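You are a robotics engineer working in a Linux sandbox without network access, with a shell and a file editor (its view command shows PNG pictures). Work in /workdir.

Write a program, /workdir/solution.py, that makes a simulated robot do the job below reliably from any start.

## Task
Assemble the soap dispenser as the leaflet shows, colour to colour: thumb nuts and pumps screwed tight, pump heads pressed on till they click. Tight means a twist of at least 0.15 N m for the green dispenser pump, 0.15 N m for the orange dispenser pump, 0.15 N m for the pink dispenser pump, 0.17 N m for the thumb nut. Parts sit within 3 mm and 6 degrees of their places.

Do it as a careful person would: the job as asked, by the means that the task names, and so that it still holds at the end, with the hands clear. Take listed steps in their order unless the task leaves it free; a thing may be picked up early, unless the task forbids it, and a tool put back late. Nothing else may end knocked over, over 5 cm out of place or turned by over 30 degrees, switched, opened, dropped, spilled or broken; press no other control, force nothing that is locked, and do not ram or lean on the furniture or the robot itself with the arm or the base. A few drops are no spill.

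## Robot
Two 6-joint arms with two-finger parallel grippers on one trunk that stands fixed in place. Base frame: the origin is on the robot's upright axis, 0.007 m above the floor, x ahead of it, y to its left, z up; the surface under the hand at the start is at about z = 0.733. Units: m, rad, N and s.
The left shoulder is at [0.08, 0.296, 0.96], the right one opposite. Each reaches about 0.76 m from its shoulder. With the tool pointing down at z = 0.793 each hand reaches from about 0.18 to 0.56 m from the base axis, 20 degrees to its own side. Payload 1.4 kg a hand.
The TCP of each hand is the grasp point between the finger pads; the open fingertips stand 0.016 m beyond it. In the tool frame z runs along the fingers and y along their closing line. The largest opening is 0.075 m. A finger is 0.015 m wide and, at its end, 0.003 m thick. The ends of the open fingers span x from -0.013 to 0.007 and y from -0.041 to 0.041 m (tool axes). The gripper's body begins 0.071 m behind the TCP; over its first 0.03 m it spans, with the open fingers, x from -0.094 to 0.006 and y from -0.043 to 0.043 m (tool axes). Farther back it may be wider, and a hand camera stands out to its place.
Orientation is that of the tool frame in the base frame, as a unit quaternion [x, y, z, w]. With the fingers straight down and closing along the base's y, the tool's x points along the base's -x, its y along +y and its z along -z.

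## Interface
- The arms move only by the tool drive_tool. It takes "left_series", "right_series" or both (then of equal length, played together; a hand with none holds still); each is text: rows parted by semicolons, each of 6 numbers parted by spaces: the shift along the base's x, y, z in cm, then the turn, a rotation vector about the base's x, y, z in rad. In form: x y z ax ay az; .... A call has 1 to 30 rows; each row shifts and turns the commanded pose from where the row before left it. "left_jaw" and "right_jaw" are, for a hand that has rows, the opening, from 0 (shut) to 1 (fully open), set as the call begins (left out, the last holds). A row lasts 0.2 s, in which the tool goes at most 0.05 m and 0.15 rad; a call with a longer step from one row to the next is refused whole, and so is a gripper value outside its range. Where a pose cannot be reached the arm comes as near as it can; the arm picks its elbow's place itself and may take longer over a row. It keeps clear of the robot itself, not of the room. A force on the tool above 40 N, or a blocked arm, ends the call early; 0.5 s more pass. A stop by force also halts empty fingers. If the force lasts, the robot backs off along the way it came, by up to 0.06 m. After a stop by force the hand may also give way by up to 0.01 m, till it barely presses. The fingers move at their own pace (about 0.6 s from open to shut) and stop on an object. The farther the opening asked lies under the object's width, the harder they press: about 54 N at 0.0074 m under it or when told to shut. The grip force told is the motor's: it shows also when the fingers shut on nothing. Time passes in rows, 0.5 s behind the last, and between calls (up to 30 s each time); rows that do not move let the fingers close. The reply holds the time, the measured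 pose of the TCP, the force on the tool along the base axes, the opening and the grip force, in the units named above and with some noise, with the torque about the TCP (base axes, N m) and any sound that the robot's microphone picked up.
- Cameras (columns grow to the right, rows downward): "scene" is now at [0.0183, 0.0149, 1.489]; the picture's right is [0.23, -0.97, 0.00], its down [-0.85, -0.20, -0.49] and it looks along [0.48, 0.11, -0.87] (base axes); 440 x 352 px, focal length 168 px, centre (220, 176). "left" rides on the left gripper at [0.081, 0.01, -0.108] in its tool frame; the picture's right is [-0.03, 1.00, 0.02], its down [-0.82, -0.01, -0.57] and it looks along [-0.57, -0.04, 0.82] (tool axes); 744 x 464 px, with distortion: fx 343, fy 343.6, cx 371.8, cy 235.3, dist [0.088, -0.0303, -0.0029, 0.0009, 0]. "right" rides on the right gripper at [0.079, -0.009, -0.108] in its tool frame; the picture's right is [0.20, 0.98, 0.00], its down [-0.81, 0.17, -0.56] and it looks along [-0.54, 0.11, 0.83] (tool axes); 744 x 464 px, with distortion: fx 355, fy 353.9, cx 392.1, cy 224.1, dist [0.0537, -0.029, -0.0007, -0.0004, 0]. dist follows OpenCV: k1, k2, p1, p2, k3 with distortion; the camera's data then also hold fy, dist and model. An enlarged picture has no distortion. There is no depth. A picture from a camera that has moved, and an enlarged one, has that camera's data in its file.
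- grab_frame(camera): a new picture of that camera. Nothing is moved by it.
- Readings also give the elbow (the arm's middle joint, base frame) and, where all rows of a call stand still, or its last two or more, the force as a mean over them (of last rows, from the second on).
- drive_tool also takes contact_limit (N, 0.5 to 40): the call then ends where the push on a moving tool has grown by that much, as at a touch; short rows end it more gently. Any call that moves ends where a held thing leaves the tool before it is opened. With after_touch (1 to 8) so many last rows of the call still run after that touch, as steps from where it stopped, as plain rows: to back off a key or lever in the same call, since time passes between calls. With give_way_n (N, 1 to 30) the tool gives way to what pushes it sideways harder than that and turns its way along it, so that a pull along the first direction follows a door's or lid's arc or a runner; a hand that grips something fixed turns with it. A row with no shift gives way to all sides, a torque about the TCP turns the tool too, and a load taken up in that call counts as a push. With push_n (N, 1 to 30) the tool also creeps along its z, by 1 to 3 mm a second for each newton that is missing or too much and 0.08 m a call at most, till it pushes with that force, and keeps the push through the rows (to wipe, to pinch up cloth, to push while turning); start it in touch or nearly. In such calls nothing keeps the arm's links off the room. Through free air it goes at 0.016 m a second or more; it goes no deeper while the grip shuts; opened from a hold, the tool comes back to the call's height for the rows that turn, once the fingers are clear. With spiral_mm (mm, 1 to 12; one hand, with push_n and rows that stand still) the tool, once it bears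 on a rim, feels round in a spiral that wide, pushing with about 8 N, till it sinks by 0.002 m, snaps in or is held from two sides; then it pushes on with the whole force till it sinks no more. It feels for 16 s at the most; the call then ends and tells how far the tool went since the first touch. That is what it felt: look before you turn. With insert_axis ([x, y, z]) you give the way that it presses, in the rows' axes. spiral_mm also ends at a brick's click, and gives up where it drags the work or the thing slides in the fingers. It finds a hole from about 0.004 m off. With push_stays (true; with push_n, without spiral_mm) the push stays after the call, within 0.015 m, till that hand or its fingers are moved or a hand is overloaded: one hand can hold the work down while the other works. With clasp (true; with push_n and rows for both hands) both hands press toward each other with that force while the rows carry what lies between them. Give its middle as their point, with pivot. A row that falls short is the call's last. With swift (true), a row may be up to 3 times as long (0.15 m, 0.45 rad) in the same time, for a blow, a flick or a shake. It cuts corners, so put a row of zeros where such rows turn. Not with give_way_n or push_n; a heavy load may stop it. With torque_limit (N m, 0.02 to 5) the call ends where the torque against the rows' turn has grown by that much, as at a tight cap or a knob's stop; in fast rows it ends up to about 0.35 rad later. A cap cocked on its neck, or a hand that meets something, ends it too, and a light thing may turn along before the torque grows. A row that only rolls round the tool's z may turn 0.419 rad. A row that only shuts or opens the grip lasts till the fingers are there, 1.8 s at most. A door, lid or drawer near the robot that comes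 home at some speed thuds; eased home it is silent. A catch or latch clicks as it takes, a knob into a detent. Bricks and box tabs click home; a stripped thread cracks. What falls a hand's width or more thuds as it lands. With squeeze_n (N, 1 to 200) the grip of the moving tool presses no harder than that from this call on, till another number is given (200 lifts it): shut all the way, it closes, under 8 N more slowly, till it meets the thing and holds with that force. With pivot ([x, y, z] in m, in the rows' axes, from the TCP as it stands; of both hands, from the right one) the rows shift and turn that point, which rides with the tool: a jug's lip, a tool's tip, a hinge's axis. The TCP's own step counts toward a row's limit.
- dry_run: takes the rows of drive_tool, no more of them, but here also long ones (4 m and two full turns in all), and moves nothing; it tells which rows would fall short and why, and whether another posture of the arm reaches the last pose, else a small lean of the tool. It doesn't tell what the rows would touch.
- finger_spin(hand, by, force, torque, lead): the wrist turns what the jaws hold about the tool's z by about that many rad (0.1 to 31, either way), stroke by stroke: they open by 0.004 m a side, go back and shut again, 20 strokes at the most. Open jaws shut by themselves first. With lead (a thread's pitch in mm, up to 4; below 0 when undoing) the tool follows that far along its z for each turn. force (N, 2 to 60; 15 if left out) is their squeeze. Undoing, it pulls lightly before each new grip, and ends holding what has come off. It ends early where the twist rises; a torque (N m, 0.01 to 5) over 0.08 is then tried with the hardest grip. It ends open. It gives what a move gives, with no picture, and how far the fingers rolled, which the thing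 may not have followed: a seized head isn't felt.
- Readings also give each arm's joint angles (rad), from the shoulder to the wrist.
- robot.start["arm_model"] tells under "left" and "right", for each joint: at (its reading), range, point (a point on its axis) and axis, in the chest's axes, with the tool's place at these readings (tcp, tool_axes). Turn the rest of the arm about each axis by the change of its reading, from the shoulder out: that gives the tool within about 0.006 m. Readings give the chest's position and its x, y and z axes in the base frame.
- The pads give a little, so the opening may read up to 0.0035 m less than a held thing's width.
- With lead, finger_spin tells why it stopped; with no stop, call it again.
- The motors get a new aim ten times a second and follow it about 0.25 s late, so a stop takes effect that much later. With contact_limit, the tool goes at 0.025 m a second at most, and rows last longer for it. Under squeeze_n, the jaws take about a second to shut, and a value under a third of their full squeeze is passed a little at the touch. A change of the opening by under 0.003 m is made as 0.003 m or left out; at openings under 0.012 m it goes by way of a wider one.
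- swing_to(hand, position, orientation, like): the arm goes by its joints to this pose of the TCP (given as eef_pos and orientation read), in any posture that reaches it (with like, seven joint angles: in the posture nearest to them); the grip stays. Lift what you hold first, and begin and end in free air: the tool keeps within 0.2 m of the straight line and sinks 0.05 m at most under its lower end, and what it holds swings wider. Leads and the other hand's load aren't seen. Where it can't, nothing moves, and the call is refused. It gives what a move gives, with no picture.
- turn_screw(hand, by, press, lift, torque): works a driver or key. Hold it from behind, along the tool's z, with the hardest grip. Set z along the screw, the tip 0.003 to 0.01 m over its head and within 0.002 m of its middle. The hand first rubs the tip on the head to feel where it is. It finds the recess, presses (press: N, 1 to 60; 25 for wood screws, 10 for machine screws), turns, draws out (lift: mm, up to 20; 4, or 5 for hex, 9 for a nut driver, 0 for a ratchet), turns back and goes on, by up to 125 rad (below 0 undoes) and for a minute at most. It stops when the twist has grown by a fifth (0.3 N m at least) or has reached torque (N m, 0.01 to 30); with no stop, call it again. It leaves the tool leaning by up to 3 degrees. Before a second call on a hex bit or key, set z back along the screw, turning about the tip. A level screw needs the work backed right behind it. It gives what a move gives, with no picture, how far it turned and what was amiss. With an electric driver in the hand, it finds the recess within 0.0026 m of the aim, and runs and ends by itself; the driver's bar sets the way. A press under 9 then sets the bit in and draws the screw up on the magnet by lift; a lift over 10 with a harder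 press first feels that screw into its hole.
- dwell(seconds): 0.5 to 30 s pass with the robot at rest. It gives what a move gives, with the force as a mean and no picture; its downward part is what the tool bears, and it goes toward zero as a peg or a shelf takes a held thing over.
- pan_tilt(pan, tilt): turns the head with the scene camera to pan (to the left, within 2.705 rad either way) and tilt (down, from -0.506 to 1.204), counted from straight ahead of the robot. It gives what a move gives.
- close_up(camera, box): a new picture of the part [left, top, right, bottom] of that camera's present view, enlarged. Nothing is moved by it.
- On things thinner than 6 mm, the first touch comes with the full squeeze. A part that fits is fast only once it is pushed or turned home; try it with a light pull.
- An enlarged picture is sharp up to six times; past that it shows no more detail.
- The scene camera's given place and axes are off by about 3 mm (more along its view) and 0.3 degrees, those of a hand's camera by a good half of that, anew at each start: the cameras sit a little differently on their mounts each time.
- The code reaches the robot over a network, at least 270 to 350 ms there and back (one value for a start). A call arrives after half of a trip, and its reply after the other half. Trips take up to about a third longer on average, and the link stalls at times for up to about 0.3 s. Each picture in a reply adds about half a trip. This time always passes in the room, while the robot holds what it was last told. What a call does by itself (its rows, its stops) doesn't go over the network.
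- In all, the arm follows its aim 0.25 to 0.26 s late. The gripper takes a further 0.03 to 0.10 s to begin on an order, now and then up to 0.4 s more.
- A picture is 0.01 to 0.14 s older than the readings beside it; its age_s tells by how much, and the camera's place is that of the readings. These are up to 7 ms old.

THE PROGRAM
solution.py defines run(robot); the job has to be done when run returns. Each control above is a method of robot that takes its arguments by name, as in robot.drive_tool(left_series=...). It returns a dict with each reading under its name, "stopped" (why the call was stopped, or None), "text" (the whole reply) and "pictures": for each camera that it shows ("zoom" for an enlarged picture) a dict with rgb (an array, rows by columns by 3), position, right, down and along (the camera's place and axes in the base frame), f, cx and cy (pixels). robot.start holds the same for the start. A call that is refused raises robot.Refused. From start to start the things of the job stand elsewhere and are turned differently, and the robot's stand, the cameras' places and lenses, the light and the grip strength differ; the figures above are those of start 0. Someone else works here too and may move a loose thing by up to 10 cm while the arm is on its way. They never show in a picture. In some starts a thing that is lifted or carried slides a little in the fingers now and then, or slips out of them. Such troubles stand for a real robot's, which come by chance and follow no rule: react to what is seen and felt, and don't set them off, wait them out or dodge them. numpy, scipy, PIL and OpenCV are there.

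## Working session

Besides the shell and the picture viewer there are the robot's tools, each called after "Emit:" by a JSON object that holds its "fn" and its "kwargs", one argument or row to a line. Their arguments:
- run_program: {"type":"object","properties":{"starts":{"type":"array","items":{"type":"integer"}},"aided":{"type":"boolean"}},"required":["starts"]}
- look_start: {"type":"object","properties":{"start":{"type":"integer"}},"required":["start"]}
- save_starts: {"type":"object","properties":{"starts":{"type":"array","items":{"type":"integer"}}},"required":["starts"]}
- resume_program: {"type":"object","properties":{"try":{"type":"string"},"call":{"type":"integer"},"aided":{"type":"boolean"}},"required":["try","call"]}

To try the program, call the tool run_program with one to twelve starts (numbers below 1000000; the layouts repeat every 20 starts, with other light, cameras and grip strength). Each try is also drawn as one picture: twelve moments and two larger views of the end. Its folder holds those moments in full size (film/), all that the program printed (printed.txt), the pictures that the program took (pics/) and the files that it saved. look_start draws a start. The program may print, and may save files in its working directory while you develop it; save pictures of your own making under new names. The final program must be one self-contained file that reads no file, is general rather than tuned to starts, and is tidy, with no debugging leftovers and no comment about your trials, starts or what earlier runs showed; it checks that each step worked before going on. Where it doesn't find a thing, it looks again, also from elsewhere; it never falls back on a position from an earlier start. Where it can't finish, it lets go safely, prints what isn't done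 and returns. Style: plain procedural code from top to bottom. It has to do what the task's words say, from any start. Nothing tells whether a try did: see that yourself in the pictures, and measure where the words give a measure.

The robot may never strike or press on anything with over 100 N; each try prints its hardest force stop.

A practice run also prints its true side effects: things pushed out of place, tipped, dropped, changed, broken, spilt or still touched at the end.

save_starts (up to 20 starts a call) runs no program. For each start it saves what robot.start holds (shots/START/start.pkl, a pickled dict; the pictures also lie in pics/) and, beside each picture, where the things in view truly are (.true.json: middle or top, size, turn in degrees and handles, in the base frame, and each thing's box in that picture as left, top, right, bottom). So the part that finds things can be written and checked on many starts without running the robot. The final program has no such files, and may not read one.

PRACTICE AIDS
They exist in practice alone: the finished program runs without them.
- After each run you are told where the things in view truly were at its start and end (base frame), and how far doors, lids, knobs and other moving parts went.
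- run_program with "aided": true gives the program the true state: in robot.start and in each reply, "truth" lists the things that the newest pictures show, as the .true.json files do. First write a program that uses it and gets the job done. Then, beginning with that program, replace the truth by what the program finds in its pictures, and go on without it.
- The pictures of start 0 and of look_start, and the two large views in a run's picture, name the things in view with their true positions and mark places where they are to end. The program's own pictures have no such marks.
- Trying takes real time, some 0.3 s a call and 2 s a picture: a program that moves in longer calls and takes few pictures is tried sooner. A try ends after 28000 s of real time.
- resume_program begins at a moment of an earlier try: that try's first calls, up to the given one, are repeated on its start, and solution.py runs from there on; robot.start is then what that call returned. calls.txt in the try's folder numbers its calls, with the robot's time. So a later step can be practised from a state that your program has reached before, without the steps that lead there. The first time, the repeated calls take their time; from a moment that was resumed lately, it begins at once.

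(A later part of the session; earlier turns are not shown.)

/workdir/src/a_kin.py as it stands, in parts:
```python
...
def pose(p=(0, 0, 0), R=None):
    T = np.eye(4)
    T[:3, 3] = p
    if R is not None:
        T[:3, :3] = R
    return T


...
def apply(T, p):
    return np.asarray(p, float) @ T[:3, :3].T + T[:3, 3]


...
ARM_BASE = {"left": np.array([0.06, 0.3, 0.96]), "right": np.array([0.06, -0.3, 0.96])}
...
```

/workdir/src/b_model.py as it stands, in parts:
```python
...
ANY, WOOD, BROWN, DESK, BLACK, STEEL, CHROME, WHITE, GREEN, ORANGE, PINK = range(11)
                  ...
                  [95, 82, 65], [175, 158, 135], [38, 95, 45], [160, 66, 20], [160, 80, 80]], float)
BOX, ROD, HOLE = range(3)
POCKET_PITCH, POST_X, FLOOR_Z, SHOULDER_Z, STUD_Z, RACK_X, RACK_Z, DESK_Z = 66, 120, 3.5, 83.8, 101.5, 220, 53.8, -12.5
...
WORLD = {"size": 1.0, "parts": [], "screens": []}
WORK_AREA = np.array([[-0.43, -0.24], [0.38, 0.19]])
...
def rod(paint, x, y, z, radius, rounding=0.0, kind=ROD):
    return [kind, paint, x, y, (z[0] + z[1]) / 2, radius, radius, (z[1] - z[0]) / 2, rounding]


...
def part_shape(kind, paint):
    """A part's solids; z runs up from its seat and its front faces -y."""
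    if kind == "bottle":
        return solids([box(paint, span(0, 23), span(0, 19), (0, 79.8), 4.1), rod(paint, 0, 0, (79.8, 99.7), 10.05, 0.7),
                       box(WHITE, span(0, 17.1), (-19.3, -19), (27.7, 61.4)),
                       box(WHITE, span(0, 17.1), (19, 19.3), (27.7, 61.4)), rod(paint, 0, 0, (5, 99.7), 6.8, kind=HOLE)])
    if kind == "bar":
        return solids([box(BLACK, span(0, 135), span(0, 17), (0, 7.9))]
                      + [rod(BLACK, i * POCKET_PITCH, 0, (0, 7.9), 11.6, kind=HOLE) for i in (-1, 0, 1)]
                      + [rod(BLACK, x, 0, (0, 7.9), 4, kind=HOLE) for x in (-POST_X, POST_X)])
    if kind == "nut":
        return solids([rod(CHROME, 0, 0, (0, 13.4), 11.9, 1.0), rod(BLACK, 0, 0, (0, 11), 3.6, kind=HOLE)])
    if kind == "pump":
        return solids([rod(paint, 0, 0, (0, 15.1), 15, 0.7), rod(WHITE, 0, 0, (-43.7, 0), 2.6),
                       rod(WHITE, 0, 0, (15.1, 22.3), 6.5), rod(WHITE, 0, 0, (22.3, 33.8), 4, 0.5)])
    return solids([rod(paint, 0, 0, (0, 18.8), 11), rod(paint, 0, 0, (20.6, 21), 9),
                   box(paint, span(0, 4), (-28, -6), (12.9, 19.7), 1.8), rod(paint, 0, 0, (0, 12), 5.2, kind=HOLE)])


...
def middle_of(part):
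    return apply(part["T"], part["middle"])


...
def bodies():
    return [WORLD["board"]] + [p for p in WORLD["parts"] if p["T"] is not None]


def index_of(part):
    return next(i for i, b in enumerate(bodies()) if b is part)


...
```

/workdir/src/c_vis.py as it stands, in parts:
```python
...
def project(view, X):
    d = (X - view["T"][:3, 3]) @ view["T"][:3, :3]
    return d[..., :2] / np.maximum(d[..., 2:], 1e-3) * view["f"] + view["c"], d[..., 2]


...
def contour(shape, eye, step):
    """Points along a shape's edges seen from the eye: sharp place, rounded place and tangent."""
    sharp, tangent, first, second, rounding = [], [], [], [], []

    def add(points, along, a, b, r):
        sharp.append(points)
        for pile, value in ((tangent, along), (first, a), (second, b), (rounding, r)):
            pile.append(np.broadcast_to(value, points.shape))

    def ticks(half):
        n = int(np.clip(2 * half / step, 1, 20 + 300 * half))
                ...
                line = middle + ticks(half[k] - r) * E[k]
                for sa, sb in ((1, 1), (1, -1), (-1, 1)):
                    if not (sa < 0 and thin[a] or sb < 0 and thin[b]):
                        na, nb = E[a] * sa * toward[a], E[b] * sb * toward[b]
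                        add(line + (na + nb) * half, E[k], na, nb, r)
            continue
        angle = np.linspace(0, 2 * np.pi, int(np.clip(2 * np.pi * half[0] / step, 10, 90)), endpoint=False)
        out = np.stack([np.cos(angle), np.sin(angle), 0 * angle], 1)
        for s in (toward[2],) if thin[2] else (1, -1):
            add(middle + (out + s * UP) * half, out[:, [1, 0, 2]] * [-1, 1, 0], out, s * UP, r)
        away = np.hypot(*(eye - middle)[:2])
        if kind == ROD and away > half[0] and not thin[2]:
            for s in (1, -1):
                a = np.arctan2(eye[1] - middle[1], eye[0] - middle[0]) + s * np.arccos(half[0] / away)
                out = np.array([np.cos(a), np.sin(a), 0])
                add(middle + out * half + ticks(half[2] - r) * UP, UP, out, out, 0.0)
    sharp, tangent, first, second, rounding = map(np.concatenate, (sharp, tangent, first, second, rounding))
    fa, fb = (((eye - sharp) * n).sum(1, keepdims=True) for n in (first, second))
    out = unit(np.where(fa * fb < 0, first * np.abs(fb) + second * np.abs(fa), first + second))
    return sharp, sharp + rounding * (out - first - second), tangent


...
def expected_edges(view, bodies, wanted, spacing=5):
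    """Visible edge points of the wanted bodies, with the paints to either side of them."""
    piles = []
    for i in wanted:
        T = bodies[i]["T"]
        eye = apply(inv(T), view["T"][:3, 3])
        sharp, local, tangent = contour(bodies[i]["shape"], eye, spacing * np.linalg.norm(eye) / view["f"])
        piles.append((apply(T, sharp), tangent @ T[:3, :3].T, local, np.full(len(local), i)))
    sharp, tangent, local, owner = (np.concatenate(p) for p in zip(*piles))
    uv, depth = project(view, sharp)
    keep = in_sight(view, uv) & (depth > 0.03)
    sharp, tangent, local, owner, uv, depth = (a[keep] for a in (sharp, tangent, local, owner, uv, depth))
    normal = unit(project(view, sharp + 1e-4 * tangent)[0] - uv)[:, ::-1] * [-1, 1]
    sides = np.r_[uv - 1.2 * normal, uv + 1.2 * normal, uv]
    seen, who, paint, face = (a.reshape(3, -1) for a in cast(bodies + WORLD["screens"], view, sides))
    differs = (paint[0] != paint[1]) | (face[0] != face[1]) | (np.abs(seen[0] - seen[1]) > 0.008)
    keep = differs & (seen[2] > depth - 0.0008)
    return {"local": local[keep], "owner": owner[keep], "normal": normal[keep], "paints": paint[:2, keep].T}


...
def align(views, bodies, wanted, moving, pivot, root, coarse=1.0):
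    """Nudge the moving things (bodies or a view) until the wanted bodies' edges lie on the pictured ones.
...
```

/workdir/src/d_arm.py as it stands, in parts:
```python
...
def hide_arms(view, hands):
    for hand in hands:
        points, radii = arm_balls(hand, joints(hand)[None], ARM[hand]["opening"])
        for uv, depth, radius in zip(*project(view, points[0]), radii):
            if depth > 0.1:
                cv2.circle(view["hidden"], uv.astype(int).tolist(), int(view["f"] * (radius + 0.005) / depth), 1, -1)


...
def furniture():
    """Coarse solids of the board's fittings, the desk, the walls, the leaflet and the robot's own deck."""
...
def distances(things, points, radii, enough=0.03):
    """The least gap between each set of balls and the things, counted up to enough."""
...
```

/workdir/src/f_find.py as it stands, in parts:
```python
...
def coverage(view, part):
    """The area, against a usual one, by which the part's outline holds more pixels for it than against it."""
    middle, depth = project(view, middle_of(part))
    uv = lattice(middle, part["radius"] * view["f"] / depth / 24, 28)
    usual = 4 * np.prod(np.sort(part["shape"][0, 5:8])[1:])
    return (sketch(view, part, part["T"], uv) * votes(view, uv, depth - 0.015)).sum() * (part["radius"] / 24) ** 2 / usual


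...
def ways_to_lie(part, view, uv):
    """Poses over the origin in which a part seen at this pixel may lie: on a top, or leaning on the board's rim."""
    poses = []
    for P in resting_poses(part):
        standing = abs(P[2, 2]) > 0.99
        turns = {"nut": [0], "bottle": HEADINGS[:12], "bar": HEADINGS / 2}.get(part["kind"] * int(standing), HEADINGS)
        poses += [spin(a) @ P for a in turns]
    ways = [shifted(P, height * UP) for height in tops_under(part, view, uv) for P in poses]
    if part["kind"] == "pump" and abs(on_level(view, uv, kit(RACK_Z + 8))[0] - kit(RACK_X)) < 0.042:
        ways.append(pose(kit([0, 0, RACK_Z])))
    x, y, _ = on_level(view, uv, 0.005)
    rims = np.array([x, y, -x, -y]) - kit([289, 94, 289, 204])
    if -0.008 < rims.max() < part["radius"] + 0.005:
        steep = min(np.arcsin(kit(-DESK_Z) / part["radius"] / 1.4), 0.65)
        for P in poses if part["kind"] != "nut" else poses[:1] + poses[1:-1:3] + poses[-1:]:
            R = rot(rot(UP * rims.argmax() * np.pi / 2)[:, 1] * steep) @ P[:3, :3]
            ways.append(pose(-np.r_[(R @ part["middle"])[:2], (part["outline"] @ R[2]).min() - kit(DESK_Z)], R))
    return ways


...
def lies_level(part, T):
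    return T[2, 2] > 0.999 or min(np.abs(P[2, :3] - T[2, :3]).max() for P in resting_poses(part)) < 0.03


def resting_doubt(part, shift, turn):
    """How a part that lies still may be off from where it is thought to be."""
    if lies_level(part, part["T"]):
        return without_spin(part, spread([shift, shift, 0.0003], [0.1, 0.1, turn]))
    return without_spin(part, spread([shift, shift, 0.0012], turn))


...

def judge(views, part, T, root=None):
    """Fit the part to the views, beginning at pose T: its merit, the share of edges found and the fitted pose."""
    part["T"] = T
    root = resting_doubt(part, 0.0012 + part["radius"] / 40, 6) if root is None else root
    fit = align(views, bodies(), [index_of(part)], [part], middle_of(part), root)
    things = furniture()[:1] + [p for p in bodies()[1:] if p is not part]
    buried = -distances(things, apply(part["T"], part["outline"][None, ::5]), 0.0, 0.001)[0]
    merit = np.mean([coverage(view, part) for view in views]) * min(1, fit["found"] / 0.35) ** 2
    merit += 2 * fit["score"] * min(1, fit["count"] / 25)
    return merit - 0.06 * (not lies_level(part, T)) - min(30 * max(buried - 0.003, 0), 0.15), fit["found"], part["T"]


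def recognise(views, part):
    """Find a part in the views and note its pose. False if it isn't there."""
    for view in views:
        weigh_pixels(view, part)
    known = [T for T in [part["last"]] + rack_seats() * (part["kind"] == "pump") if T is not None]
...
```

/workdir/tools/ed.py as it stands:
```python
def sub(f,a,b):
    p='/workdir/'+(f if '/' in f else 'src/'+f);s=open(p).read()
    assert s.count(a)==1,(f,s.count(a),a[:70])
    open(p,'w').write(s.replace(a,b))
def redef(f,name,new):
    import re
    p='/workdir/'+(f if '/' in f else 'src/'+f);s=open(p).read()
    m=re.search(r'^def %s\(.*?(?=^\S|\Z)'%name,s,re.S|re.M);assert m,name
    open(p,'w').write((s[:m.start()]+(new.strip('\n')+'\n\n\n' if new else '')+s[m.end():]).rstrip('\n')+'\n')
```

View /tmp/c.png

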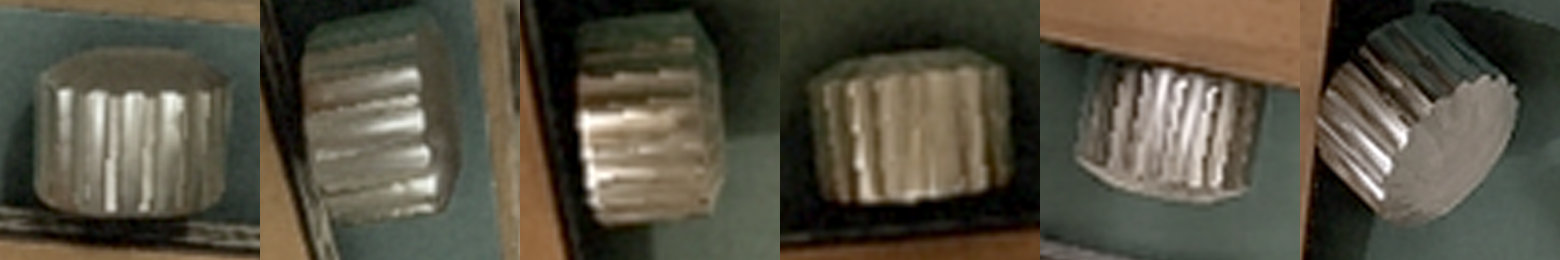

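```bash
cd /workdir/tools && python3 - <<'E'
from ed import *
sub('b_model.py','BOX, ROD, HOLE = range(3)','BOX, ROD, HOLE, DOME = range(4)')
sub('b_model.py','''(0, 13.4), 11.9, 1.0), rod(BLACK, 0, 0, (0, 11), 3.6, kind=HOLE)])''','''(0, 13.4), 11.9, 1.0), rod(BLACK, 0, 0, (0, 11), 3.6, kind=HOLE),
                       rod(CHROME, 0, 0, (13.4, 14.7), 9, kind=DOME), rod(CHROME, 0, 0, (14.7, 16), 6, kind=DOME)])''')
sub('c_vis.py','sharp place, rounded place and tangent."""\n    sharp, tangent, first, second, rounding = [], [], [], [], []','sharp place, rounded place, tangent and kind of solid."""\n    sharp, tangent, first, second, rounding, kinds = [], [], [], [], [], []')
sub('c_vis.py','        sharp.append(points)\n','        sharp.append(points)\n        kinds.extend([kind] * len(points))\n')
sub('c_vis.py','for s in (toward[2],) if thin[2] else (1, -1):','for s in (1,) if kind == DOME else (toward[2],) if thin[2] else (1, -1):')
sub('c_vis.py','first - second), tangent\n','first - second), tangent, np.array(kinds)\n')
sub('c_vis.py','sharp, local, tangent = contour(','sharp, local, tangent, kind = contour(')
sub('c_vis.py','np.full(len(local), i)))\n    sharp, tangent, local, owner = (','np.full(len(local), i), kind))\n    sharp, tangent, local, owner, kind = (')
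sub('c_vis.py','sharp, tangent, local, owner, uv, depth = (a[keep] for a in (sharp, tangent, local, owner, uv, depth))','sharp, tangent, local, owner, kind, uv, depth = (a[keep] for a in (sharp, tangent, local, owner, kind, uv, depth))')
sub('c_vis.py','keep = differs & (seen[2]','keep = np.where(kind == DOME, who[0] != who[1], differs) & (seen[2]')
sub('f_find.py','< part["radius"] + 0.005:','< part["radius"] + 0.015:')
sub('d_arm.py','''        for uv, depth, radius in zip(*project(view, points[0]), radii):''','''        upper_arm = np.linspace(apply(WORLD["base"], ARM_BASE[hand]), points[0, -1], 6)
        for uv, depth, radius in zip(*project(view, np.r_[points[0], upper_arm]), np.r_[radii, [0.05] * 6]):''')
redef('f_find.py','judge','''
def judge(views, part, T, root=None):
    """Fit the part to the views, beginning at pose T: its merit, the share of edges found and the fitted pose."""
    part["T"] = T
    root = resting_doubt(part, 0.0012 + part["radius"] / 40, 6) if root is None else root
    fit = align(views, bodies(), [index_of(part)], [part], middle_of(part), root)
    merit = np.mean([coverage(view, part) for view in views]) * min(1, fit["found"] / 0.35) ** 2
    merit += 2 * fit["score"] * min(1, fit["count"] / 25)
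    outline = apply(part["T"], part["outline"][None, ::5])
    outline = outline[:, (part["outline"][::5, 2] > -0.001)]
    for things, most in ((furniture()[:1], 0.3), ([p for p in bodies()[1:] if p is not part], 0.15)):
        merit -= np.clip(-30 * (distances(things, outline, 0.0, 0.001)[0] + 0.003), 0, most)
    merit -= 0.06 * (not lies_level(part, T)) + 0.25 * (part["kind"] in ("pump", "bar") and T[2, 2] < 0.9)
    outside = np.maximum(WORK_AREA[0] - middle_of(part)[:2], middle_of(part)[:2] - WORK_AREA[1]).max()
    return merit - 20 * max(outside + 0.01, 0), fit["found"], part["T"]
''')
E
cd ..; cat runs/01[1-4]*/trace.txt | grep SAID | sed 's/^[0-9]* [0-9/]* //; s/[0-9.]\+/N/g' | sort | uniq -c | sort -rn | cut -c1-260 | head -20; grep -h " M \| turn \|press\|eased\|pulled\|SAID\|first\|sweep" runs/014_start0/trace.txt | cut -c1-190 | tail -42
```

```text
      9 SAID left hand out of reach, approached as far as the arm can: row N (row N: the arm would meet the robot's body; short by N m and N rad)
      3 SAID stopped in row N (left hand): the torque grew by the amount asked; the commanded pose is now the measured one
      2 SAID stopped in row N (left hand): the held thing left the tool; the commanded pose is now the measured one
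      2 SAID left hand out of reach, approached as far as the arm can: row N (row N: joint N at its end (N is at the shoulder); short by N m and N rad)
      1 SAID stopped in row N (right hand): the torque grew by the amount asked; the commanded pose is now the measured one
      1 SAID stopped in row N (right hand): the held thing left the tool; the commanded pose is now the measured one
      1 SAID right hand out of reach, approached as far as the arm can: row N (row N: the arm can't take that pose from this posture; short by N m and N rad)
      1 SAID heard: thud | stopped in row N (left hand): the held thing left the tool; the commanded pose is now the measured one
      1 SAID heard: thud
      1 SAID heard: snap
197 324/427 M 0.45 [ 0. -0.5 1.3][ -0.3 -0.4 -115.1] F [2.6 1.3 1.8] [-0.05 0.16 0.07] dq [ -5. 2. -3. 3. -16. 29.] open 28.7 grip 52.6
200 327/437 M 0.60 [-0.1 -0.6 1.2][ -0.2 -0.4 -115.4] F [ 0.7 -0.2 0.9] [-0.02 0.05 0.19] dq [ -7. 3. -4. 3. -22. 35.] open 28.7 grip 52.8
203 331/447 M 0.80 [-0.1 -0.9 1.1][ 0. -0.4 -115.7] F [1.9 1.4 1.3] [-0.09 0.18 0.23] dq [ -9. 4. -7. 7. -28. 44.] open 28.7 grip 52.3
206 334/458 M 1.00 [ 0. -1.1 1.3][ 0.3 -0.4 -116.3] F [0.9 0.4 0.5] [-0.1 0.16 0.29] dq [-12. 4. -7. 5. -34. 49.] open 28.7 grip 52.6
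209 337/468 M 1.30 [ 0.3 -2.2 1.4][ 0.8 -0.4 -117.4] F [0.7 1. 0.7] [-0.08 0.21 0.34] dq [-15. 4. -8. 3. -39. 52.] open 28.7 grip 52.6
212 341/479 M 1.60 [ 0.3 -2.7 1.4][ 1.2 -0.4 -118.3] F [0.4 1.2 0.7] [-0.13 0.21 0.4 ] dq [-18. 4. -8. 1. -48. 59.] open 28.7 grip 53.
215 344/490 M 2.00 [ 0.5 -3.7 1.5][ 2. -0.3 -119.6] F [-1.1 2.1 2.1] [-0.14 0.22 0.47] dq [-22. 6. -12. 3. -58. 65.] open 28.7 grip 52.5
254 392/570 press 3 [-0.1 0.5 8.5][0.1 0.3 0.1] F [-1.5 -1.5 0.5] [ 0.06 -0.09 0.03] dq [-2. 16. 13. 2. -5. 0.] open 21.1 grip 54.3
256 394/578 press 8 [-0.6 0.1 3.9][-0.1 0.7 0.3] F [-2.2 -0.6 4.4] [ 0.01 -0.08 0.02] dq [-1. 37. 27. 17. -5. 4.] open 21.1 grip 53.9
258 396/585 press 14 [-0.8 -0.1 1.6][-0.2 1. 0.4] F [ 0.4 -0.5 10. ] [ 0.05 -0.05 -0. ] dq [ -0. 65. 51. 26. -13. 7.] open 21.1 grip 54.1
260 398/593 SAID heard: snap
260 398/593 press 20 [-1.7 -0.5 -4.2][-0.4 1.5 0.5] F [-0.7 0.5 16.4] [-0.05 -0.16 0.05] dq [ -2. 91. 67. 43. -17. 6.] open 21.1 grip 54.2
262 400/601 press 26 [-3. -0.8 -5.1][-0.5 1.9 0.5] F [-3.7 -0.5 19.9] [-0.03 -0.28 0.01] dq [ -1. 123. 90. 47. -23. 7.] open 21.1 grip 54.4
264 402/608 press 31 [-4.7 -1.2 -7.3][-0.6 2.4 0.5] F [ 0. 0.4 24.1] [ 0.01 -0.12 0.04] dq [ -1. 149. 104. 55. -28. 6.] open 21.1 grip 54.2
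266 404/617 eased [-0.3 -0.3 -2. ][-0.4 1.3 0.6] F [-2.4 -1. -1.9] [ 0.06 -0.08 -0.01] dq [ 1. 5. 12. 3. -0. 3.] open 21.1 grip 53.8
267 406/622 pulled [ 0.6 -0.1 4.5][-0.3 1.1 0.6] F [-8. -2.1 -3.7] [ 0.05 -0.3 -0.02] dq [ 1. -24. 12. -28. 3. 1.] open 21.1 grip 53.7
317 474/716 first [5.2 5.1 6.1][ 1.8 -0.1 -12.4] F [0.7 4.5 3.5] [-0.19 0.06 0.06] dq [13. 13. 57. 25. 37. 3.] open 28.9 grip 54.6
322 477/725 sweep left 210. lean 10.
333 503/752 turn [-1.4 2.1 5.5][ -0.7 -0.3 150.7] F [ 3.9 -0.3 2.5] [-0.02 0.21 0.06] dq [ 3. 9. -9. 36. 10. 11.] open 29.6 grip 29.3
339 515/775 turn [-2.3 0.7 3.8][ -0.4 -0.1 150.4] F [4. 1. 2.] [-0.05 0.07 0.05] dq [ 5. 9. -11. 32. 11. 9.] open 29.6 grip 29.6
345 527/801 turn [0.5 0.3 2.7][ -1.5 0.2 150.3] F [6.3 1.6 0.9] [-0.1 0.31 0.06] dq [ 4. 9. -11. 41. 21. 5.] open 29.6 grip 30.7
350 539/824 turn [-2.6 0.5 1.4][ -0.1 0.2 150.6] F [3.9 0.1 2.1] [-0.05 -0. 0.05] dq [ 5. 5. -3. 25. 12. 12.] open 29.6 grip 29.2
356 549/839 SAID stopped in row 4 (left hand): the torque grew by the amount asked; the commanded pose is now the measured one
356 549/839 turn [1.2 2.8 2.8][ 0.5 0.1 -28.7] F [2.2 0.6 1.3] [ 0.01 0.27 -0.07] dq [ 0. 6. -4. 4. 1. -0.] open 28.9 grip 28.4
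360 554/853 M 0.15 [1.3 2.8 2.7][ 0.5 0.1 -28.8] F [1.1 1.8 0.4] [0. 0.02 0.01] dq [-4. -0. 0. 0. 0. 13.] open 28.7 grip 52.6
363 557/863 M 0.30 [1.1 2.8 2.6][ 0.5 0.2 -28.9] F [1.8 1.7 0.9] [-0.02 0.02 0.11] dq [-5. -0. -0. 1. -0. 25.] open 28.7 grip 52.8
366 561/873 M 0.45 [1.1 2.8 2.6][ 0.5 0.2 -29.2] F [1.6 1.4 0.7] [0.04 0.07 0.13] dq [-7. 0. -1. 2. -0. 36.] open 28.7 grip 52.6
369 564/883 M 0.60 [0.9 2.9 2.5][ 0.5 0.2 -29.6] F [3.3 1.3 0.3] [-0.01 0.1 0.32] dq [-9. 1. -2. 4. -0. 44.] open 28.7 grip 52.5
372 568/893 M 0.80 [0.7 3. 2.4][ 0.5 0.2 -30.1] F [ 2.5 0.7 -0.9] [-0.03 0.11 0.41] dq [-10. 1. -2. 5. -1. 55.] open 28.7 grip 52.5
375 571/902 M 1.00 [0.7 3.1 2.4][ 0.6 0.2 -30.6] F [ 2. 0.7 -0.7] [-0.05 0.03 0.41] dq [-12. 1. -3. 7. -1. 65.] open 28.7 grip 53.3
378 574/912 M 1.30 [0.6 3.4 2.4][ 0.6 0.3 -31.7] F [2.7 2.6 0.3] [-0.07 0.04 0.52] dq [-15. 1. -2. 10. -2. 75.] open 28.7 grip 52.7
381 578/922 M 1.60 [0.8 3.2 2.7][ 0.7 0.2 -33.2] F [2.4 2.5 0.3] [-0.03 -0.01 0.57] dq [-17. 2. -4. 16. -3. 80.] open 28.7 grip 53.
384 581/933 M 2.00 [0.5 2.6 2.5][ 0.7 0.4 -35.1] F [ 0.6 0.4 -1.2] [0.01 0.04 0.66] dq [-20. 1. -3. 19. -4. 88.] open 28.9 grip 53.5
426 631/1015 press 3 [ 3.5 -0.8 7.2][-0.1 -1.2 0.7] F [2.2 1.7 4. ] [0.02 0.08 0.02] dq [ 1. 17. 2. 9. 22. 6.] open 21.3 grip 54.4
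428 633/1022 press 8 [ 3. -0. 6.][ 0.2 -1.2 0.9] F [ 2.7 2.2 11.3] [-0.01 0.16 0. ] dq [-0. 44. 17. 11. 55. 2.] open 21.3 grip 53.7
430 635/1028 press 14 [2.6 0.3 5.1][ 0.4 -1.3 1.1] F [ 0.6 0.1 14.4] [0.06 0.01 0. ] dq [ -0. 79. 24. 24. 100. 6.] open 21.3 grip 54.4
432 637/1035 press 20 [2.4 0.5 4.9][ 0.5 -1.3 1.1] F [ 0.5 -0.2 17.6] [0.06 0.02 0.01] dq [ -0. 108. 42. 26. 145. 5.] open 21.3 grip 53.8
434 639/1043 press 26 [0.4 0.4 2.5][ 0.5 -0.7 1.3] F [-0.2 -1.3 23.2] [0.03 0.06 0.02] dq [ 0. 136. 57. 26. 187. 8.] open 21.3 grip 53.6
436 641/1051 press 31 [-0.9 -0.1 -2.1][ 0.2 -0.1 1.3] F [ 1.1 -0. 26.4] [-0.02 0.14 0.02] dq [ 0. 150. 71. 27. 225. 9.] open 21.3 grip 53.7
438 644/1061 eased [ 3.7 -0.7 6.8][-0.1 -2.2 1.6] F [-0.6 0.9 4.1] [ 0.07 -0.05 -0.01] dq [ -5. 24. -10. 18. 22. 2.] open 21.3 grip 53.7
439 645/1065 pulled [ 8.7 -4.7 14.9][-1.2 -4.1 1.8] F [ 0.6 -0.1 -0.8] [ 0.02 0.01 -0.03] dq [ -2. -4. -17. 7. 3. 6.] open 21.3 grip 53.6
443 650/1076 SAID heard: thud
```

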